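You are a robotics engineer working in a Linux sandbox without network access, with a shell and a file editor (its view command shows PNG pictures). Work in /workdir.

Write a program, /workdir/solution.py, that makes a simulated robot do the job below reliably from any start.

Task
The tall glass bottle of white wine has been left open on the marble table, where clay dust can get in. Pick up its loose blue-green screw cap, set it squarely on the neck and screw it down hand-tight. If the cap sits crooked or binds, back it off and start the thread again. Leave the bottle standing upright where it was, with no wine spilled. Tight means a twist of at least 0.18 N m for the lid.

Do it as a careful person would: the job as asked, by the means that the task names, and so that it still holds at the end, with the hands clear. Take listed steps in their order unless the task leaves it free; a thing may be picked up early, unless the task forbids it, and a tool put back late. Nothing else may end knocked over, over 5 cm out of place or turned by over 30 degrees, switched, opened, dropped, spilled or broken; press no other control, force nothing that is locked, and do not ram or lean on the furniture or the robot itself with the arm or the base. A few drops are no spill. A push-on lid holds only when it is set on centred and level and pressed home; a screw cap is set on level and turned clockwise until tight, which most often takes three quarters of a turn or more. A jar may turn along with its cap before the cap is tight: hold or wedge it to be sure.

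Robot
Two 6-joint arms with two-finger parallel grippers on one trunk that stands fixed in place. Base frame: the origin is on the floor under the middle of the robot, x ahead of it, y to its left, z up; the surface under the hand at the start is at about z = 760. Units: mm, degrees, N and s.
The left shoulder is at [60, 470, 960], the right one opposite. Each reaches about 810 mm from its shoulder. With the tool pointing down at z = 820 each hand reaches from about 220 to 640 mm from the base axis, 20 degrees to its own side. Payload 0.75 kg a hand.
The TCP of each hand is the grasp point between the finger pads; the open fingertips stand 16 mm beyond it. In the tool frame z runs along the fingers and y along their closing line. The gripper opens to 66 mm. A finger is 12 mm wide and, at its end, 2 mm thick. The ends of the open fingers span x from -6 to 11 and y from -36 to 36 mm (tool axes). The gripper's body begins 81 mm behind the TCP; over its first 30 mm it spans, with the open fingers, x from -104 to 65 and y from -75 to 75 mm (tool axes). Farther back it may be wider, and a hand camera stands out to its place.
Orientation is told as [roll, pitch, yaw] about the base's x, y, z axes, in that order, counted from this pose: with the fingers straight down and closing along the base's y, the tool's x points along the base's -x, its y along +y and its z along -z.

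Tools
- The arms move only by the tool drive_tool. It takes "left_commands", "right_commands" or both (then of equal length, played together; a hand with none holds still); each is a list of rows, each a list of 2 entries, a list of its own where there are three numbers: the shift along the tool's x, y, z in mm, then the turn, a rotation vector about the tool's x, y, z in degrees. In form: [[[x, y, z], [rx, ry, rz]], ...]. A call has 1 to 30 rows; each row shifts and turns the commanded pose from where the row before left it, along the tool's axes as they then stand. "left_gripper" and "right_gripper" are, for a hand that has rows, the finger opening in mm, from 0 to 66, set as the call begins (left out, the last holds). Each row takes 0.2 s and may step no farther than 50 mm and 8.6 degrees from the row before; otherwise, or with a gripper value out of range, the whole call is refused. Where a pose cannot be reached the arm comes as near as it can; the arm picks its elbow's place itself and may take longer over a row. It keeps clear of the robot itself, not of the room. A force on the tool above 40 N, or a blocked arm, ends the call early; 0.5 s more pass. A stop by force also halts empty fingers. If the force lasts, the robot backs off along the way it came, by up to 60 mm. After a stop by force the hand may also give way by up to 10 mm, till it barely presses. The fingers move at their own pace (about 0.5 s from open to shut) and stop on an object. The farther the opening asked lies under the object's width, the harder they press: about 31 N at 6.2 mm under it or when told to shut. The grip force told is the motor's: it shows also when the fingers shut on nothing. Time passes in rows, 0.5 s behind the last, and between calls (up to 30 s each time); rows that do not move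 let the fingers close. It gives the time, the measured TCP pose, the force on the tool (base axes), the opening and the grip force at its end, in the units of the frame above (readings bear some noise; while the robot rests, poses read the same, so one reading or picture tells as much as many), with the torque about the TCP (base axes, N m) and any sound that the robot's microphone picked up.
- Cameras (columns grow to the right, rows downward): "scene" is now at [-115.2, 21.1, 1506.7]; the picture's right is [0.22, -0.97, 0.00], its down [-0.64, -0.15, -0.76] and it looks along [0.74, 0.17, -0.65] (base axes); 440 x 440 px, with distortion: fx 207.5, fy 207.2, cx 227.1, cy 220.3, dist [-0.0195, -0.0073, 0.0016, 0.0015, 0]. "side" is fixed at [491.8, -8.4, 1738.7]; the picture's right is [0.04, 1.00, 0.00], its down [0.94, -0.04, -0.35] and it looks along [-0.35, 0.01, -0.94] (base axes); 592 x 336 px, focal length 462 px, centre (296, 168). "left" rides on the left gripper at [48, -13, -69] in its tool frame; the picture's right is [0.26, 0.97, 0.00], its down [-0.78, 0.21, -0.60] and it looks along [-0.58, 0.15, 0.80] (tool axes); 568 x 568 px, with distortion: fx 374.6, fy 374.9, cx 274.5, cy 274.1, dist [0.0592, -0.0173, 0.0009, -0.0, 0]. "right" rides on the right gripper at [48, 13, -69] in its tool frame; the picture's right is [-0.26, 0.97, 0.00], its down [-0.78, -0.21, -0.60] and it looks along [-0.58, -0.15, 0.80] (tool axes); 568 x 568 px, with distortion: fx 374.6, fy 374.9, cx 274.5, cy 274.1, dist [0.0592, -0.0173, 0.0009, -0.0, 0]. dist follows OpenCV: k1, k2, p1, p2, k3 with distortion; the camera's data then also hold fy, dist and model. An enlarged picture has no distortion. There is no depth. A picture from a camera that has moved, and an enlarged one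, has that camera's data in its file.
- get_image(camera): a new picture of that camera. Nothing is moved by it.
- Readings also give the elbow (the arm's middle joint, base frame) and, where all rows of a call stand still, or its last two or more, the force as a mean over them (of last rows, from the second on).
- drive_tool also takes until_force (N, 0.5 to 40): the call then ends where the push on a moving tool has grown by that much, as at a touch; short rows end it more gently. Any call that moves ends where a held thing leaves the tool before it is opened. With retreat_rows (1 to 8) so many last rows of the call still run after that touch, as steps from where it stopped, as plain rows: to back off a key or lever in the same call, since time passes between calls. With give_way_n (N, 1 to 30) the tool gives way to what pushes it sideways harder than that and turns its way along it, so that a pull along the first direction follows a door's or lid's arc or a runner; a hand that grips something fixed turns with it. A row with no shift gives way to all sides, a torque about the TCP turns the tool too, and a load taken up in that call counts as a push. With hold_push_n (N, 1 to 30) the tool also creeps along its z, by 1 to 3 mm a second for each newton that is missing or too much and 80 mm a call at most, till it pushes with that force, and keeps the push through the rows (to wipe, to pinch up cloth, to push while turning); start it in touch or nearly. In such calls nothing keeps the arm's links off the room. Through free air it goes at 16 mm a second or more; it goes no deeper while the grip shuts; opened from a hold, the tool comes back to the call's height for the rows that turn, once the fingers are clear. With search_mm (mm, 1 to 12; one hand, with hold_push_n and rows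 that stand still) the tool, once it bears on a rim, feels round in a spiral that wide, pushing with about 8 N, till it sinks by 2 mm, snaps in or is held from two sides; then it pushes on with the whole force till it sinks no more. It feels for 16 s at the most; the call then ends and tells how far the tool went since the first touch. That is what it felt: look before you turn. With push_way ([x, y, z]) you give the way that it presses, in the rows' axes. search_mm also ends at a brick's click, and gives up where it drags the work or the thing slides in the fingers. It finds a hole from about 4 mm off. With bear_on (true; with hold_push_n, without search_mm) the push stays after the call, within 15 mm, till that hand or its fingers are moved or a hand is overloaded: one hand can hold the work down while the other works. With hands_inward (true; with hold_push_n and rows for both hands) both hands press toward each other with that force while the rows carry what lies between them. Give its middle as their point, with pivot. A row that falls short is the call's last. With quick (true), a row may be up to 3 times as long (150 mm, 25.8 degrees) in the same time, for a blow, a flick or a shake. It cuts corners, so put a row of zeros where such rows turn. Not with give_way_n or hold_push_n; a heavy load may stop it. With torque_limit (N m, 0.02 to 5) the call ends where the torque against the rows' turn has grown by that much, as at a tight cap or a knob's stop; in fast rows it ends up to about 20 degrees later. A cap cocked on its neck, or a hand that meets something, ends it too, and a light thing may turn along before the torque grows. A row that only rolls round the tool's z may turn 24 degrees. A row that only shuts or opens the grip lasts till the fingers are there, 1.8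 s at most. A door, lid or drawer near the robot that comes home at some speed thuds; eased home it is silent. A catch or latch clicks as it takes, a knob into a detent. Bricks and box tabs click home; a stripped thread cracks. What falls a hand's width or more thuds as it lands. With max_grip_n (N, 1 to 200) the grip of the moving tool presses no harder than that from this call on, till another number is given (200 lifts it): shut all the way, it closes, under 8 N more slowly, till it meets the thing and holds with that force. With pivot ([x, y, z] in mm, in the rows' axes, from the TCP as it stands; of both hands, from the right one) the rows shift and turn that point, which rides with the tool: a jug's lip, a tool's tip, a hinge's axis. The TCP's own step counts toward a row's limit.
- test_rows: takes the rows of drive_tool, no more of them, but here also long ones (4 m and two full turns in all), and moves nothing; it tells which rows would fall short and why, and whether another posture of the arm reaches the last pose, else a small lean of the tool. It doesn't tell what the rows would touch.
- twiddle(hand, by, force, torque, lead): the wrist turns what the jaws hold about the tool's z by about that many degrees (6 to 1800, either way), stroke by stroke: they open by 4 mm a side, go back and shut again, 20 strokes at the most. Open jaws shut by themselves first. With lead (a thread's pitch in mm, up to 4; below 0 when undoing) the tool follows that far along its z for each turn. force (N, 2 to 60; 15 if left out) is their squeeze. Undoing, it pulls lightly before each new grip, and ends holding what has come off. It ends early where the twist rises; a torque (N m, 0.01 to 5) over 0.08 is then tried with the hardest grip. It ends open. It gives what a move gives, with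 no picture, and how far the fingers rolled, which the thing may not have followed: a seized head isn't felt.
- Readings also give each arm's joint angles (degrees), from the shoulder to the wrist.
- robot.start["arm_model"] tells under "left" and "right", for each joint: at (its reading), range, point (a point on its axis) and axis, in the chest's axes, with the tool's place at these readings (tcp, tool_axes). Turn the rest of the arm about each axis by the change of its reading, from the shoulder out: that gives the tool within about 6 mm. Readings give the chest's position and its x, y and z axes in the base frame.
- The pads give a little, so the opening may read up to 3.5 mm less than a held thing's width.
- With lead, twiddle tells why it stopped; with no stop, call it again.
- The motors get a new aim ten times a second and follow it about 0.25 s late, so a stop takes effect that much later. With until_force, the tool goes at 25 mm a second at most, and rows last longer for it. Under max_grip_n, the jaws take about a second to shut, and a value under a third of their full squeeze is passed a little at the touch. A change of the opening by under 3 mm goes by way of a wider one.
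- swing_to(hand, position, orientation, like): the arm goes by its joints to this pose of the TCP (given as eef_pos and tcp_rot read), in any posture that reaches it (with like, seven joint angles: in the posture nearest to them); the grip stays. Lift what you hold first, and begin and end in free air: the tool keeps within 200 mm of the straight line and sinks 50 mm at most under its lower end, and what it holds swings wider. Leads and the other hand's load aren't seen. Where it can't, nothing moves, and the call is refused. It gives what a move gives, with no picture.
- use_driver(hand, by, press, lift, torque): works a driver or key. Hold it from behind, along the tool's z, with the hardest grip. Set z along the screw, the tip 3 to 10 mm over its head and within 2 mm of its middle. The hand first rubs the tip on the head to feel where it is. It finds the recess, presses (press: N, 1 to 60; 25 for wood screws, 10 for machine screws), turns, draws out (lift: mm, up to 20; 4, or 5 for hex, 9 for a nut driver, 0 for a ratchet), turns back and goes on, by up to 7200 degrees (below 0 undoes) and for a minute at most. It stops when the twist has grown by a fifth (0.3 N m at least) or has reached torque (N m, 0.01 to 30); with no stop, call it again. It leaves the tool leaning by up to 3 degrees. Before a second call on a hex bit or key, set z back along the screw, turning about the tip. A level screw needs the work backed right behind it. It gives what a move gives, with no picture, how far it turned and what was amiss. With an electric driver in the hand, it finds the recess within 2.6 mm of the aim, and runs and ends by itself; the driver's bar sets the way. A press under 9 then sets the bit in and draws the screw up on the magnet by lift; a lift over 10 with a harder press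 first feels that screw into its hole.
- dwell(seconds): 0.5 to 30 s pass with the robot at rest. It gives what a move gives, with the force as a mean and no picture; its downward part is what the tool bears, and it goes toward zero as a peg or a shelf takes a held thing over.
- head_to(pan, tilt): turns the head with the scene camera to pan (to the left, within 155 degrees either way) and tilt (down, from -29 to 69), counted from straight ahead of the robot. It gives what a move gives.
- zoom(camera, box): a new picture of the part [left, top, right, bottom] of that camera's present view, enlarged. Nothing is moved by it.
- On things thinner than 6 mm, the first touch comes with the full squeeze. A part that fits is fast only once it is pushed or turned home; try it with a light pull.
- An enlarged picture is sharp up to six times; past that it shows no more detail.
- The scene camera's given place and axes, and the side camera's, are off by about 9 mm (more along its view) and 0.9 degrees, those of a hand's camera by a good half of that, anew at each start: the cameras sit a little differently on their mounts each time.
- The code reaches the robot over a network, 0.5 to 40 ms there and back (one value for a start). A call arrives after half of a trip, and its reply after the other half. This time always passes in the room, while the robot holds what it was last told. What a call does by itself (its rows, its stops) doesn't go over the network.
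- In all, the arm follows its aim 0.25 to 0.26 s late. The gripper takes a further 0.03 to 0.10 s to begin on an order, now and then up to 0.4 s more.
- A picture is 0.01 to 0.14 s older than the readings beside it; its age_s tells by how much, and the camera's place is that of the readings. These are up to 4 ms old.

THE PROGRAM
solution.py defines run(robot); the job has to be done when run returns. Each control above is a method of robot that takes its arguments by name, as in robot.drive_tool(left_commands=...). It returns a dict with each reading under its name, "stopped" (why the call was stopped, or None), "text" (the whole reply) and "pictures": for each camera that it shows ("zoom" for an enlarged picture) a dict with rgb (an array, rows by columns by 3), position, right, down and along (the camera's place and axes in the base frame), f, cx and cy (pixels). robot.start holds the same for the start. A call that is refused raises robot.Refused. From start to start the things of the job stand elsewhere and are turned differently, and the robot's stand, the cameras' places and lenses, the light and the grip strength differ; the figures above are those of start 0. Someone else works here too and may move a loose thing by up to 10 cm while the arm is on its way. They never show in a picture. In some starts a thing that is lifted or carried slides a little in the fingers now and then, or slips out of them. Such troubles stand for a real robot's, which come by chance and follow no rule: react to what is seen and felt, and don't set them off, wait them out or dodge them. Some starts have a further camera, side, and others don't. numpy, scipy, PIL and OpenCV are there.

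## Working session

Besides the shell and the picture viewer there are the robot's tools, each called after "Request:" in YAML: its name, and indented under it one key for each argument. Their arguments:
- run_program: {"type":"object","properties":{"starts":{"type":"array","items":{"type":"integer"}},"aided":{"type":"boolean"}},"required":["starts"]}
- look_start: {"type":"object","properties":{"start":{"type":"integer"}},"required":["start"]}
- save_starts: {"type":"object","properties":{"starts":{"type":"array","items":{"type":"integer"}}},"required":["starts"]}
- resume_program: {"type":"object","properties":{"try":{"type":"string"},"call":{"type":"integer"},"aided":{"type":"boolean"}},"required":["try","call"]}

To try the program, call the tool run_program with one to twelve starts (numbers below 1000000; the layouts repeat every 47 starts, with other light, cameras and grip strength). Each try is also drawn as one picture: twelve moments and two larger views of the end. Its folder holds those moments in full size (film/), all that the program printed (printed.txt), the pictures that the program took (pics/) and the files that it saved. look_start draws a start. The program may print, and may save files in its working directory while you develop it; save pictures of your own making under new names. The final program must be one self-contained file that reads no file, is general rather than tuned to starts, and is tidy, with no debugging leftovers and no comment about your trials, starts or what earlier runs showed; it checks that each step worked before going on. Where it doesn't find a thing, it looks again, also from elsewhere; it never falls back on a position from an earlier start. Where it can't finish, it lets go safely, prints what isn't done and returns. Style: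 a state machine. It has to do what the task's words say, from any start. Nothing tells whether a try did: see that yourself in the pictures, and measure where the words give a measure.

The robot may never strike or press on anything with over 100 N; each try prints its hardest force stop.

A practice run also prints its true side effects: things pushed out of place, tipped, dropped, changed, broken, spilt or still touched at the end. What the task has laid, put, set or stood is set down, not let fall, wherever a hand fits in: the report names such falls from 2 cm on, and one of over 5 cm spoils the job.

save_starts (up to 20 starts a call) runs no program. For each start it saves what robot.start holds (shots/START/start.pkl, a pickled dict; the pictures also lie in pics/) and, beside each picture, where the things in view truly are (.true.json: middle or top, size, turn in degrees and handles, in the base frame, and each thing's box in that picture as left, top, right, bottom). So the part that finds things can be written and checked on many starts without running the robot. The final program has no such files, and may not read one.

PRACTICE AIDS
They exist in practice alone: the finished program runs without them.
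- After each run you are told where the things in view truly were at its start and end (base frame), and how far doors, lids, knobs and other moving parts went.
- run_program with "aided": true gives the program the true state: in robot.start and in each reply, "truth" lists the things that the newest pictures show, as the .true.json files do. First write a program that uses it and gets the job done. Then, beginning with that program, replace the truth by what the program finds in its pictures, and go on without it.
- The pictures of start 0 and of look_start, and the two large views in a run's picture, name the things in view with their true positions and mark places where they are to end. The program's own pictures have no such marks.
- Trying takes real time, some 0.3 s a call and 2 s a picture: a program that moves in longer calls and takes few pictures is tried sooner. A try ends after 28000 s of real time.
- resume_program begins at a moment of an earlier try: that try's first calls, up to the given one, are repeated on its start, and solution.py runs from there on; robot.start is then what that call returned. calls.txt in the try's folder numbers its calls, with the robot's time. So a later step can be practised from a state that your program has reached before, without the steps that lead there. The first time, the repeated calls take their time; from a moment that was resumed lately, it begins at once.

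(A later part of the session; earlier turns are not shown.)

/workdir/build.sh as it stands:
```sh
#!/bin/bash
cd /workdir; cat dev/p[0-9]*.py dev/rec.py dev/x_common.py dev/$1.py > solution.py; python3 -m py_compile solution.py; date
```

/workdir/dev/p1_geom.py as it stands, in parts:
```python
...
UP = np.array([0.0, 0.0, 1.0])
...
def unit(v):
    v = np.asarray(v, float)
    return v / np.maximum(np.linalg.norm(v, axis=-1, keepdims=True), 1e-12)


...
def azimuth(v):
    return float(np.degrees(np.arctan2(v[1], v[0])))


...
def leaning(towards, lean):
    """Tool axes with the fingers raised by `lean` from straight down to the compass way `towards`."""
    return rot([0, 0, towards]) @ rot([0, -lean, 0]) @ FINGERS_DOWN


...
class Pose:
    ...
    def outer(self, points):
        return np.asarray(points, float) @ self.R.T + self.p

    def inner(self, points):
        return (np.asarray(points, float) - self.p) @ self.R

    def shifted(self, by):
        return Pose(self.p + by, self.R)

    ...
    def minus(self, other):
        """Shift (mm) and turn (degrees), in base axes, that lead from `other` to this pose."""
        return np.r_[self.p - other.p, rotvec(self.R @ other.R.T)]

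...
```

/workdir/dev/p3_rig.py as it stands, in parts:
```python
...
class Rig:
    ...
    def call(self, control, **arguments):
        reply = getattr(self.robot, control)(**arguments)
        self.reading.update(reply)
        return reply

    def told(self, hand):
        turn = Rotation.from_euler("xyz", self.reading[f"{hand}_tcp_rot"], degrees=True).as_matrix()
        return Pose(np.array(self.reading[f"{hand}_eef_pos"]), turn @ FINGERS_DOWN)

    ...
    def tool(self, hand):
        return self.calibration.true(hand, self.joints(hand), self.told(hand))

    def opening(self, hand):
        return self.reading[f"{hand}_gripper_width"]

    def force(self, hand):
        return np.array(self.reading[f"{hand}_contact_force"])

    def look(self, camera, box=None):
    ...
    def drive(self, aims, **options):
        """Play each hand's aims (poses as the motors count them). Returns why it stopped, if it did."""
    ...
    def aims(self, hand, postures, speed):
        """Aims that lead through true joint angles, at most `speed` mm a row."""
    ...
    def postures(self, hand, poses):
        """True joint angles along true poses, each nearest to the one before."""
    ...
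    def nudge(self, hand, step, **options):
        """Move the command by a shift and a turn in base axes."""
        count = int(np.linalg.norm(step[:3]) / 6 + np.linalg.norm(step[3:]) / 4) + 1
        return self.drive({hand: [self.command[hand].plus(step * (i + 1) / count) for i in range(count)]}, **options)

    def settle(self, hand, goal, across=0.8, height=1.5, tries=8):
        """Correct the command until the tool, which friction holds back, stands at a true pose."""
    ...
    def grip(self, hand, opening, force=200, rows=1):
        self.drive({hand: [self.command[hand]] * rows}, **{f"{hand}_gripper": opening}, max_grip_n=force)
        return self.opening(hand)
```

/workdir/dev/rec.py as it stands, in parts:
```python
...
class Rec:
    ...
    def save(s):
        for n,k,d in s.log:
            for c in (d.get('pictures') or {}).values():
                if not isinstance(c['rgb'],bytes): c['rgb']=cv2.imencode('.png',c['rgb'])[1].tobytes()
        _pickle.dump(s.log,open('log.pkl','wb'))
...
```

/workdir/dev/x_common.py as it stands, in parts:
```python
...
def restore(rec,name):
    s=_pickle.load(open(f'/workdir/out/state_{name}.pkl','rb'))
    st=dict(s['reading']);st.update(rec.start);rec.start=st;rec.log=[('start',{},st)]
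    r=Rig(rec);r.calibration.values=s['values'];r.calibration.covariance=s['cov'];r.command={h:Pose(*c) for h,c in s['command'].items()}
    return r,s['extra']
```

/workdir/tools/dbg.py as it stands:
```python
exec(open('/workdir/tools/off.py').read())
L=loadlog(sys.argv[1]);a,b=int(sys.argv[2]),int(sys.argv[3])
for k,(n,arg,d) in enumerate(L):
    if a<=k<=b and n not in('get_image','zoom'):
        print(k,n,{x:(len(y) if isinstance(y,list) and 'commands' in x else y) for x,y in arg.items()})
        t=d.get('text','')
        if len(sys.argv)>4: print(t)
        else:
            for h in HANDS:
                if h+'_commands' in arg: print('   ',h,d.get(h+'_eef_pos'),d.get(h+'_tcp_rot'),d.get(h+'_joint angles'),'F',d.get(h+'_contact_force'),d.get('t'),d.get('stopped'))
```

Request:
resume_program:
  try: "runs/012_start0"
  call: 100
  aided: true

```text
start 0: the program ran to its end; ended at 186 s after 107 calls; force stops 0; side effects: wine bottle is still touched; picture: runs/013_start0/film.png
truly, at the start (base frame, mm): white wine bottle middle [389.0, 41.0, 908.0], turned 18.0 degrees; lid middle [370.0, -70.0, 772.0], turned -180.0 degrees; glaze jar lid middle [580.0, 70.0, 844.0], turned -90.0 degrees; stirring stick middle [579.0, -80.0, 853.0], turned -177.0 degrees; glaze brush middle [571.0, -70.0, 854.0], turned -174.0 degrees
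truly, at the end (base frame, mm): white wine bottle middle [400.0, 46.0, 909.0], turned 21.0 degrees; lid middle [405.0, 53.0, 1049.0], turned -56.0 degrees; glaze jar lid middle [580.0, 70.0, 844.0], turned -90.0 degrees; brush beaker middle [600.0, -70.0, 808.0], turned -180.0 degrees; bisque tile middle [550.0, 220.0, 764.0], turned -176.0 degrees; pointed wooden modelling tool middle [721.0, 214.0, 842.0], turned -153.0 degrees; pointed wooden modelling tool middle [731.0, 209.0, 833.0], turned -173.0 degrees; slant-end wooden modelling tool middle [747.0, 205.0, 847.0], turned -150.0 degrees; mop paintbrush middle [700.0, 279.0, 829.0], turned -162.0 degrees; tool mug middle [730.0, 197.0, 800.0], turned 64.0 degrees; round paintbrush middle [666.0, 332.0, 847.0], turned -148.0 degrees; small round sponge middle [560.0, 360.0, 774.0]; flat paintbrush middle [709.0, 284.0, 834.0], turned -163.0 degrees; detail paintbrush middle [714.0, 291.0, 849.0], turned -125.0 degrees; round paintbrush middle [711.0, 306.0, 836.0], turned 170.0 degrees; banding wheel top middle [610.0, -290.0, 817.0], turned to 0.0 degrees (shut 0.0, open 360.0)
truly, parts that move: banding wheel top turns from 0 (shut) to 360 (open) degrees: 0 at the start, 0 to 0 on the way, 0 at the end
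 w=44.2 g=0.1 B([391 40 908.0] yaw 18 tilt 0 ) C([392 40 1048.0] yaw -59 tilt 0 ) 
      L [ 389.8   37.4 1006.4] [-0.03, -0.02, -0.05] []
[61] turn az=58.0 lag=[ 0.6 -0.8  8.8  0.5 -0.5  0.8] t=136 p=[ 388.6   32.4 1062.1]  F=[ 5.9  7.7 11.4] T=[-0.06, 0.28, 0.41] w=31.4 g=30.9 B([392 41 908.0] yaw 18 tilt 1 ) C([393 41 1048.0] yaw -60 tilt 1 ) 
      L [ 391.2   38.1 1006.6] [0.17, 0.18, -0.48] []
[63] turn az=35.5 lag=[0. 0. 0. 0. 0. 0.] t=138 p=[ 382.    33.  1056.1]  F=[ 5.8 14.7  7.7] T=[-0.37, 0.02, -0.24] w=0.0 g=23.6 B([397 44 909.0] yaw 20 tilt 3 ) C([403 49 1049.0] yaw -57 tilt 3 ) 
      L [ 399.4   44.5 1007.5] [-0.27, -0.19, 0.02] []
[74] back az=82.3 lag=[ 11.1  -3.9 -13.1  -1.1   0.5  -0.5] t=149 p=[ 390.9   32.9 1058.8]  F=[16.2 13.5  0.1] T=[0.15, -0.25, -0.17] w=43.7 g=1.6 B([394 42 909.0] yaw 19 tilt 2 ) C([398 45 1048.0] yaw -57 tilt 2 ) 
      L [ 394.7   40.9 1007.1] [-0.06, -0.15, 0.16] []
[77] turn az=64.8 lag=[0. 0. 0. 0. 0. 0.] t=152 p=[ 395.1   27.  1048.1]  F=[-10.4  -9.9  -7.2] T=[0.24, -0.32, -0.11] w=0.0 g=24.3 B([399 45 909.0] yaw 21 tilt 3 ) C([405 51 1049.0] yaw -56 tilt 3 ) 
      L [ 400.7   46.  1008.2] [-0.27, -0.43, -0.03] []
[79] turn az=40.4 lag=[ 0.9 -2.3  8.1  1.  -0.3 -0. ] t=154 p=[ 386.6   32.1 1046.2]  F=[ -9.8 -18.8  -5.9] T=[0.34, -0.05, 0.09] w=0.0 g=23.8 B([400 46 910.0] yaw 21 tilt 4 ) C([407 52 1049.0] yaw -56 tilt 4 ) 
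      L [ 402.3   47.1 1008.6] [-0.4, -0.3, 0.08] []
[90] back az=81.2 lag=[ 9.  -3.9 26.9  2.7 -2.6 -0.6] t=168 p=[ 390.4   33.2 1076.5]  F=[-3.8 -9.5  6.1] T=[0.41, -0.7, -0.36] w=44.2 g=1.9 B([399 46 909.0] yaw 21 tilt 3 ) C([405 51 1049.0] yaw -57 tilt 3 ) 
      L [ 400.9   46.3 1008.2] [0.09, 0.02, 0.12] []
[93] turn az=54.7 lag=[ 8.4 -2.3  9.6  1.3 -0.8 -0.3] t=172 p=[ 396.    31.  1076.9]  F=[9.7 7.3 8.3] T=[0.12, -0.05, 0.03] w=0.0 g=24.6 B([399 46 909.0] yaw 21 tilt 4 ) C([405 52 1049.0] yaw -56 tilt 4 ) 
      L [ 401.8   47.1 1008.4] [0.1, 0.23, 0.0] []
[95] turn az=30.8 lag=[-0.3 -2.3  7.   0.9 -0.1  0.3] t=174 p=[ 384.3   33.1 1074.2]  F=[ -9.  -20.8  -8.1] T=[0.32, -0.01, 0.19] w=0.0 g=24.5 B([399 46 909.0] yaw 21 tilt 3 ) C([405 52 1049.0] yaw -56 tilt 3 ) 
      L [ 401.6   46.8 1008.5] [-0.02, 0.16, 0.06] []
[106] back az=82.1 lag=[ 9.5 -5.4 -8.1 -0.6  0.7 -1. ] t=185 p=[ 392.7   32.1 1061. ]  F=[ -6.8 -12.3  -9.5] T=[-0.03, 0.0, -0.14] w=43.9 g=1.0 B([399 46 909.0] yaw 21 tilt 3 ) C([404 51 1049.0] yaw -57 tilt 3 ) 
      L [ 400.9   46.  1008.5] [0.17, 0.19, 0.01] []
```

```bash
cd /workdir && cat runs/013_start0/printed.txt | head -36 | cut -c1-260; python3 tools/dbg.py 013_start0 62 62 v | grep -v '^left\|^chest'
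```

```text
[2] turn az=57.5 lag=[ 0.8  1.7  9.5  1.2 -0.8  0.6] t=72 p=[ 388.6   34.9 1063. ]  F=[ 9.4 13.1 12.9] T=[-0.3, 0.11, 0.06] w=31.4 g=31.1 B([391 41 908.0] yaw 18 tilt 0 ) C([392 41 1050.0] yaw -174 tilt 0 ) 
      L [ 390.1   38.7 1006.3] [-0.07, -0.09, -0.01] []
[4] turn az=33.5 lag=[-1.2  0.5  9.6  0.9 -0.9  0.8] t=73 p=[ 383.6   35.5 1062.9]  F=[ -7.1 -14.7  -3.4] T=[0.45, -0.32, 0.26] w=31.4 g=31.3 B([390 40 908.0] yaw 18 tilt 0 ) C([390 39 1050.0] yaw 162 tilt 0 ) 
      L [ 387.9   36.5 1006.5] [-0.28, -0.41, -0.11] []
[8] back az=82.4 lag=[-1.3 -2.4  2.2  0.   0.1 -0.1] t=78 p=[ 391.7   32.6 1063.3]  F=[-16.2 -16.8  -7.7] T=[0.32, -0.21, -0.18] w=44.1 g=0.0 B([391 40 908.0] yaw 18 tilt 0 ) C([392 40 1050.0] yaw 162 tilt 0 ) 
      L [ 389.8   37.4 1006.5] [-0.17, -0.2, -0.03] []
[11] turn az=57.7 lag=[ 1.7  1.2  9.2  0.9 -0.4  0.2] t=82 p=[ 389.6   34.4 1062.8]  F=[ 9.8 15.  13.4] T=[-0.33, 0.25, 0.03] w=31.6 g=30.8 B([391 41 908.0] yaw 18 tilt 1 ) C([393 41 1050.0] yaw 137 tilt 1 ) 
      L [ 390.4   37.8 1006.4] [-0.29, -0.2, -0.09] []
[13] turn az=33.7 lag=[-0.8  0.1 10.   0.9 -0.7  0.7] t=83 p=[ 384.    35.1 1063. ]  F=[ -6.6 -14.2   0.2] T=[0.39, -0.26, 0.27] w=31.6 g=30.5 B([390 40 908.0] yaw 18 tilt 0 ) C([390 38 1050.0] yaw 112 tilt 1 ) 
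      L [ 388.    36.1 1006.4] [-0.2, -0.28, 0.04] []
[17] back az=82.7 lag=[ 0.8 -3.2  0.9  0.3  0.  -0.1] t=88 p=[ 392.4   32.2 1063.7]  F=[-14.2 -16.5  -8.3] T=[0.36, -0.17, -0.17] w=44.4 g=0.1 B([391 40 908.0] yaw 18 tilt 0 ) C([392 40 1050.0] yaw 112 tilt 0 ) 
      L [ 389.8   37.4 1006.3] [-0.08, -0.09, -0.03] []
[20] turn az=57.8 lag=[ 2.3  1.3  9.4  1.1 -0.4  0.2] t=92 p=[ 390.2   34.5 1063.3]  F=[ 9.9 14.7 13.4] T=[-0.28, 0.3, 0.06] w=31.4 g=30.8 B([392 41 908.0] yaw 18 tilt 1 ) C([393 41 1049.0] yaw 87 tilt 1 ) 
      L [ 391.2   38.4 1006.6] [-0.17, -0.01, 0.06] []
[22] turn az=33.9 lag=[-1.2 -0.1  9.5  1.  -0.7  0.7] t=94 p=[ 383.6   34.9 1063. ]  F=[ -6.4 -14.   -1. ] T=[0.42, -0.29, 0.3] w=31.4 g=30.7 B([390 40 908.0] yaw 18 tilt 0 ) C([390 38 1049.0] yaw 63 tilt 1 ) 
      L [ 388.3   35.9 1006.2] [0.0, -0.09, 0.08] []
[27] back az=82.4 lag=[ 1.6 -3.8  2.6  0.3  0.1 -0.1] t=99 p=[ 392.7   32.6 1064. ]  F=[-15.4 -18.2  -8.1] T=[0.35, -0.16, -0.17] w=44.6 g=0.0 B([391 40 908.0] yaw 18 tilt 0 ) C([392 40 1049.0] yaw 63 tilt 0 ) 
      L [ 389.9   37.3 1006.5] [0.04, -0.07, -0.04] []
[30] turn az=57.6 lag=[ 2.   1.   9.4  1.1 -0.6  0.3] t=102 p=[ 389.8   34.2 1063.6]  F=[ 9.1 13.8 13.6] T=[-0.28, 0.23, 0.08] w=31.9 g=31.5 B([392 41 908.0] yaw 18 tilt 1 ) C([393 41 1049.0] yaw 39 tilt 1 ) 
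      L [ 390.8   37.9 1006.5] [-0.11, -0.06, -0.05] []
[32] turn az=34.0 lag=[-0.9 -0.   9.7  0.8 -0.6  1.1] t=104 p=[ 384.    35.  1063.6]  F=[ -6.6 -13.1   0.4] T=[0.45, -0.28, 0.28] w=31.9 g=31.0 B([390 39 908.0] yaw 18 tilt 0 ) C([390 38 1049.0] yaw 15 tilt 1 ) 
      L [ 388.3   35.8 1006.4] [0.02, -0.08, 0.1] []
[38] back az=81.9 lag=[ 1.6 -5.1  2.2 -0.1  0.2 -0.3] t=111 p=[ 391.1   34.  1063.8]  F=[-14.7 -19.   -7.7] T=[0.23, -0.09, -0.14] w=44.1 g=0.1 B([391 40 908.0] yaw 18 tilt 0 ) C([392 40 1049.0] yaw 15 tilt 0 ) 
      L [ 390.    37.2 1006.5] [0.02, -0.04, -0.03] []
[41] turn az=57.2 lag=[ 1.5  1.5  9.2  1.  -0.6  0.4] t=114 p=[ 389.3   34.8 1063. ]  F=[ 9.3 14.5 11.9] T=[-0.18, 0.24, 0.08] w=32.1 g=30.9 B([391 40 908.0] yaw 18 tilt 0 ) C([392 40 1048.0] yaw -10 tilt 0 ) 
      L [ 389.8   37.1 1006.4] [-0.03, 0.02, 0.03] []
[43] turn az=33.4 lag=[-0.9 -0.1  9.9  1.1 -1.   0.9] t=116 p=[ 383.9   34.9 1063.2]  F=[ -6.4 -12.1   0.8] T=[0.36, -0.19, 0.41] w=32.1 g=30.8 B([390 39 908.0] yaw 18 tilt 1 ) C([389 37 1048.0] yaw -34 tilt 1 ) 
      L [ 387.3   35.4 1006.4] [-0.02, -0.12, 0.08] []
[49] back az=82.0 lag=[ 2.6 -3.3  0.5 -0.2 -0.1 -0.2] t=122 p=[ 391.9   33.4 1063.2]  F=[-5.  -6.5 -2. ] T=[0.2, -0.08, -0.06] w=44.0 g=0.1 B([391 40 908.0] yaw 18 tilt 0 ) C([392 40 1048.0] yaw -33 tilt 0 ) 
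      L [ 390.    37.3 1006.5] [0.0, 0.02, -0.07] []
[52] turn az=57.2 lag=[ 1.2  1.   8.3  1.2 -1.   0.5] t=126 p=[ 389.    34.3 1061.6]  F=[ 8.9 13.6 11.1] T=[-0.11, 0.1, 0.15] w=32.1 g=30.9 B([391 40 908.0] yaw 18 tilt 0 ) C([392 40 1048.0] yaw -52 tilt 0 ) 
      L [ 390.    37.3 1006.3] [-0.07, 0.0, -0.13] []
[54] turn az=33.2 lag=[-2.5 -0.6  9.8  0.6 -1.   1. ] t=128 p=[ 382.3   34.5 1061.7]  F=[ -9.1 -16.3   0.6] T=[0.42, -0.07, 0.52] w=31.7 g=28.6 B([391 40 908.0] yaw 18 tilt 0 ) C([391 39 1048.0] yaw -60 tilt 0 ) 
      L [ 388.9   36.5 1006.3] [-0.07, -0.05, -0.32] []
[58] back az=82.5 lag=[-0.3 -3.5  1.4  0.1 -0.2  0. ] t=133 p=[ 391.9   32.8 1063.2]  F=[-15.7 -17.6  -8.9] T=[0.3, -0.19, -0.16] w=44.2 g=0.1 B([391 40 908.0] yaw 18 tilt 0 ) C([392 40 1048.0] yaw -59 tilt 0 ) 
      L [ 389.8   37.4 1006.4] [-0.03, -0.02, -0.05] []
62 drive_tool {'right_commands': 6}
t: 137.9
right_eef_pos: [386.9, 23.8, 1046.8]
right_tcp_rot: [0.5, -43.1, 32.2]
right_contact_force: [5.8, 14.7, 7.7]
right_torque: [-0.37, 0.02, -0.24]
right_gripper_width: 0.0
right_gripper_force: 23.6
right_joint angles: [63.1, 22.8, 0.0, 71.1, -26.5, 50.3, 41.2]
right_elbow: [136.1, -316.9, 1213.7]
right joints allow a turn about the tool's z of: [130.0, -210.0]
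head pan, tilt: [4.9, 47.0]
stopped in row 6 (right hand): the held thing left the tool; the commanded pose is now the measured one
```

View /workdir/runs/013_start0/film.png

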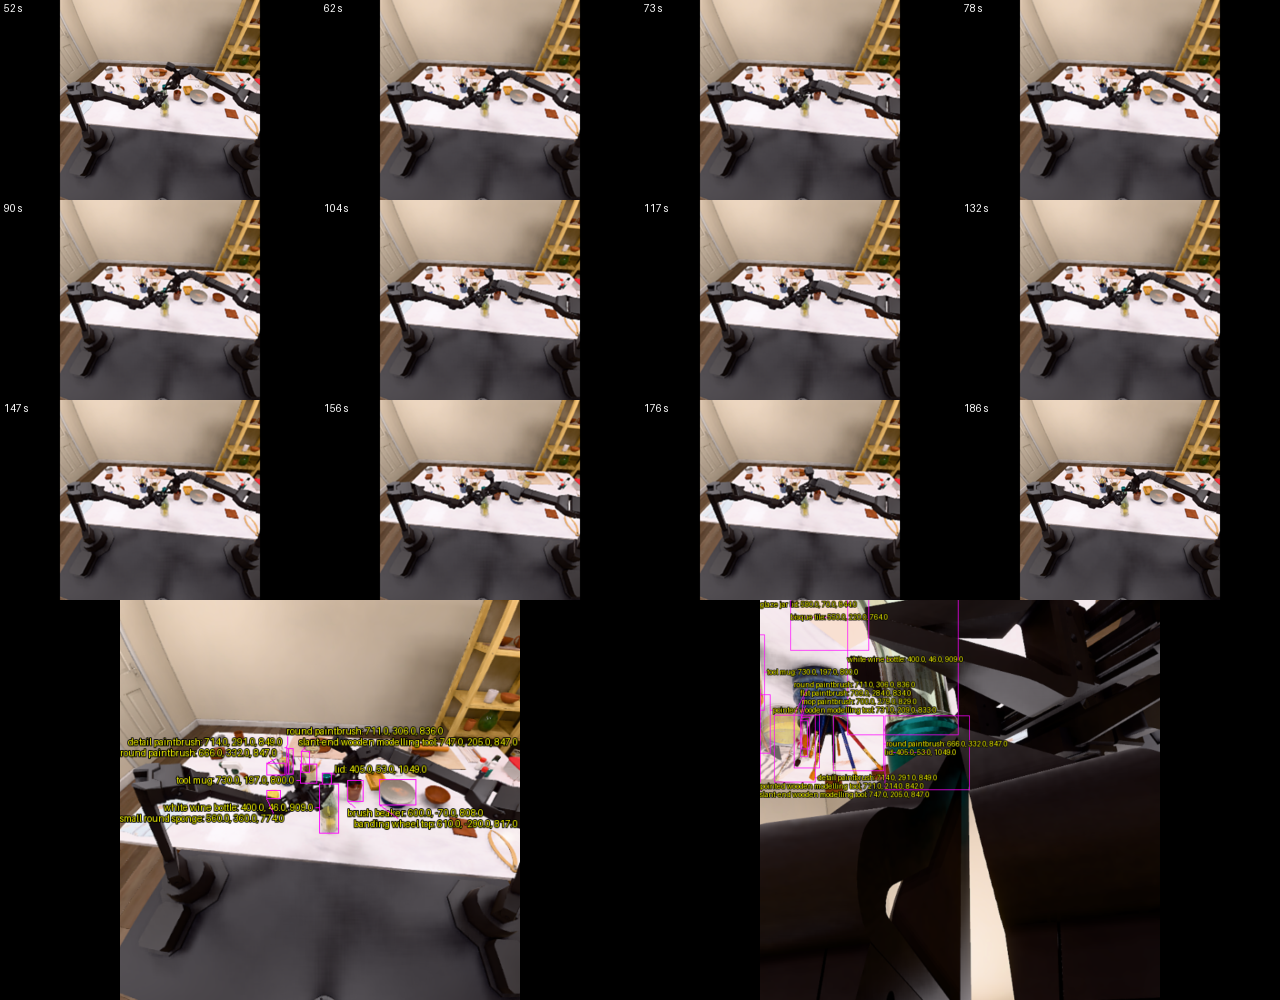

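```bash
cd /workdir && cat > dev/e9.py <<'EOF'
def run(robot):
    rec=Rec(robot);r,x=restore(rec,'a');h='right';g0=Pose(*x['g']).shifted([3,-3,-6])
    f=unit(g0.R[:,2]*[1,1,0]);s=np.cross(UP,f)
    def tr(): r.look(h,[0,0,568,568]); return rec.tr()
    try:
        for a,b in [(2,0),(3,0),(4,0),(-2,0),(-3,0),(-4,0),(0,2.5),(0,4),(6,0)]:
            g=g0.shifted(a*f+b*s)
            r.settle(h,g,.5,2.5);print('offset',a,b,'miss',g.minus(r.tool(h)).round(1),tr())
            zs=[]
            for k in range(9):
                m=g.minus(r.tool(h));m[:2]*=.7*(k<4);m[2]=-4;m[3:]*=.5*(k<4)
                r.nudge(h,m);zs.append(r.tool(h).p[2])
            print('   z',np.round(zs,1),'miss',g.minus(r.tool(h)).round(1),'lag',r.told(h).minus(r.command[h]).round(1)[:3],tr())
            r.nudge(h,np.r_[0,0,g.p[2]-r.tool(h).p[2]+r.told(h).p[2]-r.command[h].p[2]+10,0,0,0])
    finally: rec.save()
EOF
./build.sh e9
```

```text
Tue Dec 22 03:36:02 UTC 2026
```

Request:
resume_program:
  try: "runs/011_start0"
  call: 58
  aided: true

```text
start 0: the program ran to its end; ended at 169 s after 157 calls; force stops 0; side effects: wine bottle is still touched; wine bottle/cap is still touched; picture: runs/014_start0/film.png
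truly, at the start (base frame, mm): white wine bottle middle [389.0, 41.0, 908.0], turned 18.0 degrees; lid middle [370.0, -70.0, 772.0], turned -180.0 degrees; glaze jar lid middle [580.0, 70.0, 844.0], turned -90.0 degrees; stirring stick middle [579.0, -80.0, 853.0], turned -177.0 degrees; glaze brush middle [571.0, -70.0, 854.0], turned -174.0 degrees
truly, at the end (base frame, mm): white wine bottle middle [391.0, 40.0, 908.0], turned 18.0 degrees; lid middle [388.0, 43.0, 1086.0], turned -150.0 degrees; brush beaker middle [600.0, -70.0, 808.0], turned -180.0 degrees; bisque tile middle [550.0, 220.0, 764.0], turned -176.0 degrees; pointed wooden modelling tool middle [721.0, 214.0, 842.0], turned -153.0 degrees; pointed wooden modelling tool middle [731.0, 209.0, 833.0], turned -173.0 degrees; tool mug middle [730.0, 197.0, 800.0], turned 64.0 degrees; slant-end wooden modelling tool middle [747.0, 205.0, 847.0], turned -150.0 degrees; mop paintbrush middle [700.0, 279.0, 829.0], turned -162.0 degrees; round paintbrush middle [666.0, 332.0, 847.0], turned -148.0 degrees; small round sponge middle [560.0, 360.0, 774.0]; banding wheel top middle [610.0, -290.0, 817.0], turned to 0.0 degrees (shut 0.0, open 360.0); flat paintbrush middle [709.0, 284.0, 834.0], turned -163.0 degrees; detail paintbrush middle [714.0, 291.0, 849.0], turned -125.0 degrees; round paintbrush middle [711.0, 306.0, 836.0], turned 170.0 degrees; brush pot middle [686.0, 307.0, 804.0], turned -180.0 degrees
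truly, parts that move: banding wheel top turns from 0 (shut) to 360 (open) degrees: 0 at the start, 0 to 0 on the way, 0 at the end
-0.1 -0.9 -0.5 -0.2 -0.1  0.1] B([390 41 908.0] yaw 18 tilt 0 ) C([391 44 1075.0] yaw -149 tilt 4 )
   z [1082.4 1080.5 1080.4 1080.4 1080.4 1080.  1080.1 1080.1 1080. ] miss [ 0.6  1.4  7.9 -2.4  1.4  0.5] lag [ 0.1  0.3 28.8] B([390 41 908.0] yaw 18 tilt 0 ) C([391 43 1068.0] yaw -150 tilt 2 )
offset 4 0 miss [ 0.1 -0.5  1.3 -0.   0.3 -0.1] B([391 41 908.0] yaw 18 tilt 1 ) C([391 45 1074.0] yaw -149 tilt 4 )
   z [1083.5 1081.  1080.8 1080.7 1080.4 1080.4 1080.3 1080.3 1080.2] miss [ 0.2 -0.9  7.7 -2.3  1.3  0.1] lag [-1.4  2.4 35.2] B([391 41 908.0] yaw 18 tilt 1 ) C([391 46 1068.0] yaw -149 tilt 2 )
offset -2 0 miss [-1.5  0.6 -1.7 -0.2  0.6  0.2] B([391 40 908.0] yaw 18 tilt 1 ) C([392 38 1077.0] yaw -150 tilt 4 )
   z [1086.  1086.1 1081.9 1081.6 1081.5 1081.6 1081.5 1081.4 1081. ] miss [ 0.9 -1.1  6.9 -2.3  1.2 -0.2] lag [ 1.4  2.1 14.6] B([391 41 908.0] yaw 18 tilt 1 ) C([389 40 1069.0] yaw -149 tilt 2 )
offset -3 0 miss [-0.5  0.   0.8  0.1  0.1  0.2] B([391 40 908.0] yaw 18 tilt 0 ) C([391 38 1074.0] yaw -150 tilt 5 )
   z [1085.7 1082.2 1081.7 1081.5 1081.4 1080.6 1080.3 1079.7 1078.6] miss [-0.4  0.3  9.3 -2.4  1.7  0.5] lag [ 1.3  1.  30.8] B([391 41 908.0] yaw 18 tilt 1 ) C([391 38 1067.0] yaw -150 tilt 5 )
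offset -4 0 miss [-0.9  0.7  1.2  0.4 -0.2  0.1] B([391 41 908.0] yaw 18 tilt 0 ) C([391 36 1075.0] yaw -150 tilt 3 )
   z [1086.1 1082.7 1082.7 1080.4 1080.1 1080.  1079.9 1079.7 1079.1] miss [ 1.   0.3  8.9 -1.9  1.4  0.1] lag [ 1.5  1.4 10.6] B([391 41 908.0] yaw 18 tilt 1 ) C([389 37 1067.0] yaw -150 tilt 5 )
offset 0 2.5 miss [-0.4  0.8  3.   0.3 -0.3  0. ] B([391 40 908.0] yaw 18 tilt 0 ) C([389 40 1070.0] yaw -150 tilt 2 )
   z [1085.7 1083.3 1083.2 1083.1 1083.  1082.9 1082.9 1083.  1082.7] miss [ 0.8  0.9  5.3 -2.7  1.7  0.3] lag [ 4.5 -1.6 31.4] B([391 40 908.0] yaw 18 tilt 0 ) C([388 41 1068.0] yaw -150 tilt 4 )
offset 0 4 miss [-0.1 -0.4  1.   0.  -0.   0.1] B([391 40 908.0] yaw 18 tilt 0 ) C([387 41 1072.0] yaw -150 tilt 1 )
   z [1084.9 1083.  1083.  1082.9 1082.8 1082.7 1082.3 1082.1 1081.9] miss [ 0.5 -1.7  6.  -2.6  1.8  0.1] lag [-0.   2.2 38.2] B([391 41 908.0] yaw 18 tilt 0 ) C([386 43 1068.0] yaw -150 tilt 1 )
offset 6 0 miss [ 0.4 -0.3 -0.   0.3 -0.2  0.1] B([391 40 908.0] yaw 18 tilt 0 ) C([391 47 1073.0] yaw -150 tilt 3 )
   z [1088.8 1082.5 1082.  1082.1 1082.1 1082.  1082.  1082.  1082. ] miss [ 1.   0.3  5.9 -2.6  1.   0.3] lag [ 1.9  0.5 27.1] B([391 40 908.0] yaw 18 tilt 0 ) C([391 47 1068.0] yaw -150 tilt 1 )
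```

```bash
cd /workdir && cat runs/014_start0/printed.txt
```

```text
offset 2 0 miss [-0.3  0.1 -0.7  0.1 -0.2  0.1] B([390 41 908.0] yaw 18 tilt 1 ) C([391 42 1076.0] yaw -150 tilt 0 )
   z [1085.2 1082.5 1081.3 1081.4 1081.3 1081.3 1080.9 1080.4 1080.4] miss [-0.  -1.2  7.6 -2.7  1.1  0.1] lag [-0.1  2.2 30. ] B([390 41 908.0] yaw 18 tilt 0 ) C([391 44 1068.0] yaw -149 tilt 1 )
offset 3 0 miss [-0.1 -0.9 -0.5 -0.2 -0.1  0.1] B([390 41 908.0] yaw 18 tilt 0 ) C([391 44 1075.0] yaw -149 tilt 4 )
   z [1082.4 1080.5 1080.4 1080.4 1080.4 1080.  1080.1 1080.1 1080. ] miss [ 0.6  1.4  7.9 -2.4  1.4  0.5] lag [ 0.1  0.3 28.8] B([390 41 908.0] yaw 18 tilt 0 ) C([391 43 1068.0] yaw -150 tilt 2 )
offset 4 0 miss [ 0.1 -0.5  1.3 -0.   0.3 -0.1] B([391 41 908.0] yaw 18 tilt 1 ) C([391 45 1074.0] yaw -149 tilt 4 )
   z [1083.5 1081.  1080.8 1080.7 1080.4 1080.4 1080.3 1080.3 1080.2] miss [ 0.2 -0.9  7.7 -2.3  1.3  0.1] lag [-1.4  2.4 35.2] B([391 41 908.0] yaw 18 tilt 1 ) C([391 46 1068.0] yaw -149 tilt 2 )
offset -2 0 miss [-1.5  0.6 -1.7 -0.2  0.6  0.2] B([391 40 908.0] yaw 18 tilt 1 ) C([392 38 1077.0] yaw -150 tilt 4 )
   z [1086.  1086.1 1081.9 1081.6 1081.5 1081.6 1081.5 1081.4 1081. ] miss [ 0.9 -1.1  6.9 -2.3  1.2 -0.2] lag [ 1.4  2.1 14.6] B([391 41 908.0] yaw 18 tilt 1 ) C([389 40 1069.0] yaw -149 tilt 2 )
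offset -3 0 miss [-0.5  0.   0.8  0.1  0.1  0.2] B([391 40 908.0] yaw 18 tilt 0 ) C([391 38 1074.0] yaw -150 tilt 5 )
   z [1085.7 1082.2 1081.7 1081.5 1081.4 1080.6 1080.3 1079.7 1078.6] miss [-0.4  0.3  9.3 -2.4  1.7  0.5] lag [ 1.3  1.  30.8] B([391 41 908.0] yaw 18 tilt 1 ) C([391 38 1067.0] yaw -150 tilt 5 )
offset -4 0 miss [-0.9  0.7  1.2  0.4 -0.2  0.1] B([391 41 908.0] yaw 18 tilt 0 ) C([391 36 1075.0] yaw -150 tilt 3 )
   z [1086.1 1082.7 1082.7 1080.4 1080.1 1080.  1079.9 1079.7 1079.1] miss [ 1.   0.3  8.9 -1.9  1.4  0.1] lag [ 1.5  1.4 10.6] B([391 41 908.0] yaw 18 tilt 1 ) C([389 37 1067.0] yaw -150 tilt 5 )
offset 0 2.5 miss [-0.4  0.8  3.   0.3 -0.3  0. ] B([391 40 908.0] yaw 18 tilt 0 ) C([389 40 1070.0] yaw -150 tilt 2 )
   z [1085.7 1083.3 1083.2 1083.1 1083.  1082.9 1082.9 1083.  1082.7] miss [ 0.8  0.9  5.3 -2.7  1.7  0.3] lag [ 4.5 -1.6 31.4] B([391 40 908.0] yaw 18 tilt 0 ) C([388 41 1068.0] yaw -150 tilt 4 )
offset 0 4 miss [-0.1 -0.4  1.   0.  -0.   0.1] B([391 40 908.0] yaw 18 tilt 0 ) C([387 41 1072.0] yaw -150 tilt 1 )
   z [1084.9 1083.  1083.  1082.9 1082.8 1082.7 1082.3 1082.1 1081.9] miss [ 0.5 -1.7  6.  -2.6  1.8  0.1] lag [-0.   2.2 38.2] B([391 41 908.0] yaw 18 tilt 0 ) C([386 43 1068.0] yaw -150 tilt 1 )
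offset 6 0 miss [ 0.4 -0.3 -0.   0.3 -0.2  0.1] B([391 40 908.0] yaw 18 tilt 0 ) C([391 47 1073.0] yaw -150 tilt 3 )
   z [1088.8 1082.5 1082.  1082.1 1082.1 1082.  1082.  1082.  1082. ] miss [ 1.   0.3  5.9 -2.6  1.   0.3] lag [ 1.9  0.5 27.1] B([391 40 908.0] yaw 18 tilt 0 ) C([391 47 1068.0] yaw -150 tilt 1 )
```

```bash
cd /workdir && cat > dev/e10.py <<'EOF'
def run(robot):
    rec=Rec(robot);r,x=restore(rec,'a');h='right';g0=Pose(*x['g']).shifted([3,-3,-6])
    f=unit(g0.R[:,2]*[1,1,0]);s=np.cross(UP,f)
    def tr(): r.look(h,[0,0,568,568]); return rec.tr()
    try:
        for a,b,w in [(2,0,5),(-3,0,5),(0,3,5),(3,-2,7),(-3,-3,7)]:
            g=g0.shifted(a*f+b*s)
            r.settle(h,g,.7,2.5);print('offset',a,b,'miss',g.minus(r.tool(h)).round(1),tr())
            t0=r.reading['t']
            d=r.call('drive_tool',right_commands=[[[0,0,0],[0,0,0]]]*5,hold_push_n=6,search_mm=w,push_way=(r.tool(h).R.T@-UP).tolist())
            print('   ',d['t']-t0,[l for l in d['text'].split('\n') if not l.startswith(('right_','left_','t:','chest','head','right joints'))])
            print('   miss',g.minus(r.tool(h)).round(1),r.force(h),tr())
            r.command[h]=r.told(h)
            r.nudge(h,np.r_[0,0,g.p[2]-r.tool(h).p[2]+10,0,0,0]);print('   up',g.minus(r.tool(h)).round(1),tr())
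    finally: rec.save()
EOF
./build.sh e10
```

```text
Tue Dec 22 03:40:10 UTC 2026
```

Request:
resume_program:
  try: "runs/011_start0"
  call: 58
  aided: true

```text
start 0: the program ran to its end; ended at 155 s after 56 calls; force stops 0; side effects: wine bottle is still touched; wine bottle/cap is still touched; picture: runs/015_start0/film.png
truly, at the start (base frame, mm): white wine bottle middle [389.0, 41.0, 908.0], turned 18.0 degrees; lid middle [370.0, -70.0, 772.0], turned -180.0 degrees; glaze jar lid middle [580.0, 70.0, 844.0], turned -90.0 degrees; stirring stick middle [579.0, -80.0, 853.0], turned -177.0 degrees; glaze brush middle [571.0, -70.0, 854.0], turned -174.0 degrees
truly, at the end (base frame, mm): white wine bottle middle [390.0, 40.0, 908.0], turned 20.0 degrees; lid middle [391.0, 41.0, 1081.0], turned -151.0 degrees; brush beaker middle [600.0, -70.0, 808.0], turned -180.0 degrees; bisque tile middle [550.0, 220.0, 764.0], turned -176.0 degrees; pointed wooden modelling tool middle [721.0, 214.0, 842.0], turned -153.0 degrees; pointed wooden modelling tool middle [731.0, 209.0, 833.0], turned -173.0 degrees; slant-end wooden modelling tool middle [747.0, 205.0, 847.0], turned -150.0 degrees; tool mug middle [730.0, 197.0, 800.0], turned 64.0 degrees; mop paintbrush middle [700.0, 279.0, 829.0], turned -162.0 degrees; round paintbrush middle [666.0, 332.0, 847.0], turned -148.0 degrees; small round sponge middle [560.0, 360.0, 774.0]; banding wheel top middle [610.0, -290.0, 817.0], turned to 0.0 degrees (shut 0.0, open 360.0); flat paintbrush middle [709.0, 284.0, 834.0], turned -163.0 degrees; detail paintbrush middle [714.0, 291.0, 849.0], turned -125.0 degrees; round paintbrush middle [711.0, 306.0, 836.0],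 turned 170.0 degrees
truly, parts that move: banding wheel top turns from 0 (shut) to 360 (open) degrees: 0 at the start, 0 to 0 on the way, 0 at the end
 41 908.0] yaw 18 tilt 1 ) C([391 42 1076.0] yaw -150 tilt 0 )
    17.9 ['the right tool went since the first touch: [-3.7, -4.4, -1.8]']
   miss [ 2.5  2.   8.4 -3.2  0.8 -0.3] [12.1 20.3 18.7] B([388 39 908.0] yaw 18 tilt 1 ) C([389 41 1067.0] yaw -149 tilt 4 )
   up [ 3.9  7.2 13.8 -0.5 -0.7 -0.5] B([388 38 909.0] yaw 18 tilt 1 ) C([387 35 1061.0] yaw -149 tilt 7 )
offset -3 0 miss [ 1.  -0.4  2.8  0.3 -0.4 -0.3] B([390 40 908.0] yaw 19 tilt 1 ) C([389 38 1072.0] yaw -149 tilt 8 )
    11.400000000000006 ['the right tool went since the first touch: [4.0, 3.7, -19.8]', 'stopped in row 5 (right hand): it sank and bears again, or is held from two sides; the commanded pose is now the measured one']
   miss [-3.8 -4.7 25.3 -0.5 -0.   0.2] [9.8 9.4 8.3] B([392 41 908.0] yaw 19 tilt 1 ) C([394 42 1051.0] yaw -150 tilt 1 )
   up [-2.8 -5.9 -6.5 -0.7 -0.2  0.2] B([392 41 908.0] yaw 19 tilt 1 ) C([393 43 1083.0] yaw -150 tilt 1 )
offset 0 3 miss [-0.6  0.3  1.6  0.3 -0.3  0.2] B([391 41 908.0] yaw 19 tilt 1 ) C([388 40 1075.0] yaw -150 tilt 1 )
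    18.5 ['the right tool went since the first touch: [1.2, 1.8, -1.4]']
   miss [-0.2 -0.5  9.3 -3.7  3.3  1.2] [ -5.3 -15.8  12.4] B([392 42 908.0] yaw 20 tilt 1 ) C([388 42 1068.0] yaw -151 tilt 3 )
   up [ 0.8 -3.4  8.6 -2.5  2.3  0.9] B([392 42 908.0] yaw 20 tilt 1 ) C([387 44 1068.0] yaw -151 tilt 2 )
offset 3 -2 miss [-1.8  0.3  3.7  0.5 -0.2  0.1] B([391 41 908.0] yaw 20 tilt 1 ) C([395 42 1073.0] yaw -150 tilt 3 )
    9.500000000000014 ['the right tool went since the first touch: [-0.1, 0.6, -18.0]', 'stopped in row 5 (right hand): it sank and bears again, or is held from two sides; the commanded pose is now the measured one']
   miss [-0.2  1.5 26.1 -2.9  1.   0.3] [-3.5 -4.9 -2.4] B([392 41 908.0] yaw 20 tilt 1 ) C([393 42 1051.0] yaw -150 tilt 0 )
   up [ 1.1  0.9 -4.9 -2.5  0.7  0.1] B([391 40 908.0] yaw 19 tilt 0 ) C([392 42 1082.0] yaw -150 tilt 1 )
offset -3 -3 miss [-0.5 -0.   3.7  0.3 -0.1 -0. ] B([391 40 908.0] yaw 19 tilt 0 ) C([394 37 1069.0] yaw -150 tilt 4 )
    13.300000000000011 ['the right tool went since the first touch: [-2.9, 3.3, -18.7]', 'stopped in row 5 (right hand): it sank and bears again, or is held from two sides; the commanded pose is now the measured one']
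   miss [ 1.9 -3.8 22.7 -1.1  0.7  1.3] [-4.3 -4.4 -2.8] B([391 40 908.0] yaw 20 tilt 0 ) C([392 41 1051.0] yaw -151 tilt 0 )
   up [ 3.  -4.5 -7.5 -0.8  0.5  1. ] B([390 40 908.0] yaw 20 tilt 0 ) C([391 41 1081.0] yaw -151 tilt 1 )
```

```bash
cd /workdir && cat runs/015_start0/printed.txt
```

```text
offset 2 0 miss [-0.3  0.1 -0.7  0.1 -0.2  0.1] B([390 41 908.0] yaw 18 tilt 1 ) C([391 42 1076.0] yaw -150 tilt 0 )
    17.9 ['the right tool went since the first touch: [-3.7, -4.4, -1.8]']
   miss [ 2.5  2.   8.4 -3.2  0.8 -0.3] [12.1 20.3 18.7] B([388 39 908.0] yaw 18 tilt 1 ) C([389 41 1067.0] yaw -149 tilt 4 )
   up [ 3.9  7.2 13.8 -0.5 -0.7 -0.5] B([388 38 909.0] yaw 18 tilt 1 ) C([387 35 1061.0] yaw -149 tilt 7 )
offset -3 0 miss [ 1.  -0.4  2.8  0.3 -0.4 -0.3] B([390 40 908.0] yaw 19 tilt 1 ) C([389 38 1072.0] yaw -149 tilt 8 )
    11.400000000000006 ['the right tool went since the first touch: [4.0, 3.7, -19.8]', 'stopped in row 5 (right hand): it sank and bears again, or is held from two sides; the commanded pose is now the measured one']
   miss [-3.8 -4.7 25.3 -0.5 -0.   0.2] [9.8 9.4 8.3] B([392 41 908.0] yaw 19 tilt 1 ) C([394 42 1051.0] yaw -150 tilt 1 )
   up [-2.8 -5.9 -6.5 -0.7 -0.2  0.2] B([392 41 908.0] yaw 19 tilt 1 ) C([393 43 1083.0] yaw -150 tilt 1 )
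offset 0 3 miss [-0.6  0.3  1.6  0.3 -0.3  0.2] B([391 41 908.0] yaw 19 tilt 1 ) C([388 40 1075.0] yaw -150 tilt 1 )
    18.5 ['the right tool went since the first touch: [1.2, 1.8, -1.4]']
   miss [-0.2 -0.5  9.3 -3.7  3.3  1.2] [ -5.3 -15.8  12.4] B([392 42 908.0] yaw 20 tilt 1 ) C([388 42 1068.0] yaw -151 tilt 3 )
   up [ 0.8 -3.4  8.6 -2.5  2.3  0.9] B([392 42 908.0] yaw 20 tilt 1 ) C([387 44 1068.0] yaw -151 tilt 2 )
offset 3 -2 miss [-1.8  0.3  3.7  0.5 -0.2  0.1] B([391 41 908.0] yaw 20 tilt 1 ) C([395 42 1073.0] yaw -150 tilt 3 )
    9.500000000000014 ['the right tool went since the first touch: [-0.1, 0.6, -18.0]', 'stopped in row 5 (right hand): it sank and bears again, or is held from two sides; the commanded pose is now the measured one']
   miss [-0.2  1.5 26.1 -2.9  1.   0.3] [-3.5 -4.9 -2.4] B([392 41 908.0] yaw 20 tilt 1 ) C([393 42 1051.0] yaw -150 tilt 0 )
   up [ 1.1  0.9 -4.9 -2.5  0.7  0.1] B([391 40 908.0] yaw 19 tilt 0 ) C([392 42 1082.0] yaw -150 tilt 1 )
offset -3 -3 miss [-0.5 -0.   3.7  0.3 -0.1 -0. ] B([391 40 908.0] yaw 19 tilt 0 ) C([394 37 1069.0] yaw -150 tilt 4 )
    13.300000000000011 ['the right tool went since the first touch: [-2.9, 3.3, -18.7]', 'stopped in row 5 (right hand): it sank and bears again, or is held from two sides; the commanded pose is now the measured one']
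   miss [ 1.9 -3.8 22.7 -1.1  0.7  1.3] [-4.3 -4.4 -2.8] B([391 40 908.0] yaw 20 tilt 0 ) C([392 41 1051.0] yaw -151 tilt 0 )
   up [ 3.  -4.5 -7.5 -0.8  0.5  1. ] B([390 40 908.0] yaw 20 tilt 0 ) C([391 41 1081.0] yaw -151 tilt 1 )
```

```bash
cd /workdir && cat > dev/e11.py <<'EOF'
def run(robot):
    rec=Rec(robot);r,x=restore(rec,'b');h='right'
    def sh(tag):
        st=r.reading['stopped'];r.look(h);d=r.reading
        print(f"[{len(rec.log)-1}] {tag} t={d['t']:.0f} az={azimuth(r.tool(h).R[:,2]):.1f} w={r.opening(h)} Tz={d['right_torque'][2]} L={d['left_torque'][2]} {r.tool('left').p.round(1)}",rec.tr(),st or '')
    try:
        r.look('scene',[140,130,330,320]);r.call('zoom',camera='side',box=[150,20,450,320])
        axis=np.array([390.5,41,1049.]);start=r.tool(h)
        local=start.inner(axis)
        def arc(by,press,step=5,**o):
            t=r.tool(h);a=t.outer(local);a[:2]=axis[:2];n=int(abs(by)/step)+1
            az=azimuth(t.R[:,2])
            poses=[]
            for i in range(n):
                R=leaning(az+by*(i+1)/n,45);poses.append(Pose(a-R@local-press*UP,R))
            return r.drive({h:r.aims(h,r.postures(h,poses),30)},**o)
        stops=0
        for k in range(13):
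            stops+=bool(arc(-50,8,3,torque_limit=[0.2,0.2,0.25,0.3][stops]));sh('turn')
            if stops>=4: break
            r.grip(h,46,rows=2);az=azimuth(start.R[:,2]);arc(az-azimuth(r.tool(h).R[:,2]),0)
            R=leaning(az,45);g=Pose(axis+[0,0,3],R);r.settle(h,g,1.5,2);local=g.inner(axis)
            r.grip(h,0,rows=4);sh('   shut')
    finally: rec.save()
EOF
./build.sh e11
```

```text
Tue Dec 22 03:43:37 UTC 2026
```

Request:
resume_program:
  try: "runs/012_start0"
  call: 100
  aided: true

```text
start 0: the program ran to its end; ended at 156 s after 62 calls; force stops 0; side effects: wine bottle is still touched; wine bottle/cap is still touched; picture: runs/016_start0/film.png
truly, at the start (base frame, mm): white wine bottle middle [389.0, 41.0, 908.0], turned 18.0 degrees; lid middle [370.0, -70.0, 772.0], turned -180.0 degrees; glaze jar lid middle [580.0, 70.0, 844.0], turned -90.0 degrees; stirring stick middle [579.0, -80.0, 853.0], turned -177.0 degrees; glaze brush middle [571.0, -70.0, 854.0], turned -174.0 degrees
truly, at the end (base frame, mm): white wine bottle middle [390.0, 40.0, 908.0], turned 19.0 degrees; lid middle [391.0, 40.0, 1048.0], turned -55.0 degrees; glaze jar lid middle [580.0, 70.0, 844.0], turned -90.0 degrees; glaze jar middle [580.0, 70.0, 804.0], turned -90.0 degrees; brush beaker middle [600.0, -70.0, 808.0], turned -180.0 degrees; bisque tile middle [550.0, 220.0, 764.0], turned -176.0 degrees; round paintbrush middle [715.0, 166.0, 827.0], turned 175.0 degrees; round-end wooden modelling tool middle [725.0, 161.0, 832.0], turned -159.0 degrees; wedge-end wooden modelling tool middle [738.0, 164.0, 837.0], turned 177.0 degrees; pointed wooden modelling tool middle [721.0, 214.0, 842.0], turned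 -153.0 degrees; pointed wooden modelling tool middle [731.0, 209.0, 833.0], turned -173.0 degrees; tool mug middle [730.0, 197.0, 800.0], turned 64.0 degrees; slant-end wooden modelling tool middle [747.0, 205.0, 847.0], turned -150.0 degrees; mop paintbrush middle [700.0, 279.0, 829.0], turned -162.0 degrees; round paintbrush middle [666.0, 332.0, 847.0], turned -148.0 degrees; small round sponge middle [560.0, 360.0, 774.0]
truly, parts that move: banding wheel top turns from 0 (shut) to 360 (open) degrees: 0 at the start, 0 to 0 on the way, 0 at the end
28 L=0.1 [ 387.7   36.  1006.5] B([390 40 908.0] yaw 18 tilt 1 ) C([389 38 1050.0] yaw 111 tilt 1 ) 
[18]    shut t=96 az=82.0 w=31.7 Tz=-0.07 L=-0.07 [ 388.7   36.9 1006.3] B([390 40 908.0] yaw 18 tilt 0 ) C([391 40 1050.0] yaw 110 tilt 0 ) 
[20] turn t=101 az=32.9 w=31.7 Tz=0.27 L=-0.17 [ 388.2   36.5 1006.6] B([390 40 908.0] yaw 18 tilt 0 ) C([390 39 1049.0] yaw 60 tilt 0 ) 
[25]    shut t=108 az=82.2 w=31.8 Tz=-0.16 L=-0.09 [ 389.    37.1 1006.3] B([390 40 908.0] yaw 18 tilt 0 ) C([391 40 1049.0] yaw 59 tilt 0 ) 
[27] turn t=114 az=32.6 w=31.7 Tz=0.26 L=0.01 [ 387.5   36.  1006.4] B([390 39 908.0] yaw 18 tilt 0 ) C([389 38 1048.0] yaw 9 tilt 0 ) 
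[32]    shut t=122 az=81.7 w=31.9 Tz=-0.19 L=-0.09 [ 388.7   36.9 1006.5] B([390 40 908.0] yaw 18 tilt 0 ) C([391 39 1048.0] yaw 8 tilt 0 ) 
[34] turn t=128 az=32.4 w=31.9 Tz=0.41 L=-0.22 [ 387.8   36.1 1006.5] B([390 40 908.0] yaw 18 tilt 0 ) C([390 39 1048.0] yaw -42 tilt 0 ) 
[39]    shut t=135 az=81.8 w=31.8 Tz=-0.15 L=-0.08 [ 388.9   37.2 1006.3] B([391 40 908.0] yaw 18 tilt 0 ) C([391 40 1048.0] yaw -42 tilt 0 ) 
[41] turn t=137 az=72.4 w=31.8 Tz=-0.37 L=0.3 [ 389.1   37.3 1006.4] B([391 40 908.0] yaw 18 tilt 0 ) C([391 40 1048.0] yaw -51 tilt 0 ) stopped in row 4 (right hand): the torque grew by the amount asked; the commanded pose is now the measured one
[46]    shut t=142 az=82.2 w=31.6 Tz=-0.1 L=-0.03 [ 388.4   36.6 1006.5] B([390 40 908.0] yaw 18 tilt 0 ) C([390 39 1048.0] yaw -51 tilt 0 ) 
[48] turn t=143 az=79.3 w=31.6 Tz=-0.5 L=0.25 [ 388.3   36.6 1006.5] B([390 40 908.0] yaw 19 tilt 0 ) C([390 39 1048.0] yaw -51 tilt 0 ) stopped in row 3 (right hand): the torque grew by the amount asked; the commanded pose is now the measured one
[53]    shut t=148 az=82.4 w=31.8 Tz=-0.2 L=-0.06 [ 388.4   36.7 1006.5] B([390 40 908.0] yaw 19 tilt 0 ) C([390 40 1048.0] yaw -51 tilt 0 ) 
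[55] turn t=150 az=75.2 w=31.3 Tz=-0.4 L=0.22 [ 389.4   37.4 1006.3] B([391 40 908.0] yaw 19 tilt 0 ) C([391 41 1048.0] yaw -53 tilt 0 ) stopped in row 4 (right hand): the torque grew by the amount asked; the commanded pose is now the measured one
[60]    shut t=154 az=82.2 w=32.0 Tz=-0.29 L=0.03 [ 388.8   37.  1006.3] B([390 40 908.0] yaw 19 tilt 0 ) C([391 40 1048.0] yaw -53 tilt 0 ) 
[62] turn t=156 az=73.3 w=31.6 Tz=-0.5 L=0.24 [ 388.9   37.1 1006.3] B([390 40 908.0] yaw 19 tilt 0 ) C([391 40 1048.0] yaw -55 tilt 0 ) stopped in row 4 (right hand): the torque grew by the amount asked; the commanded pose is now the measured one
```

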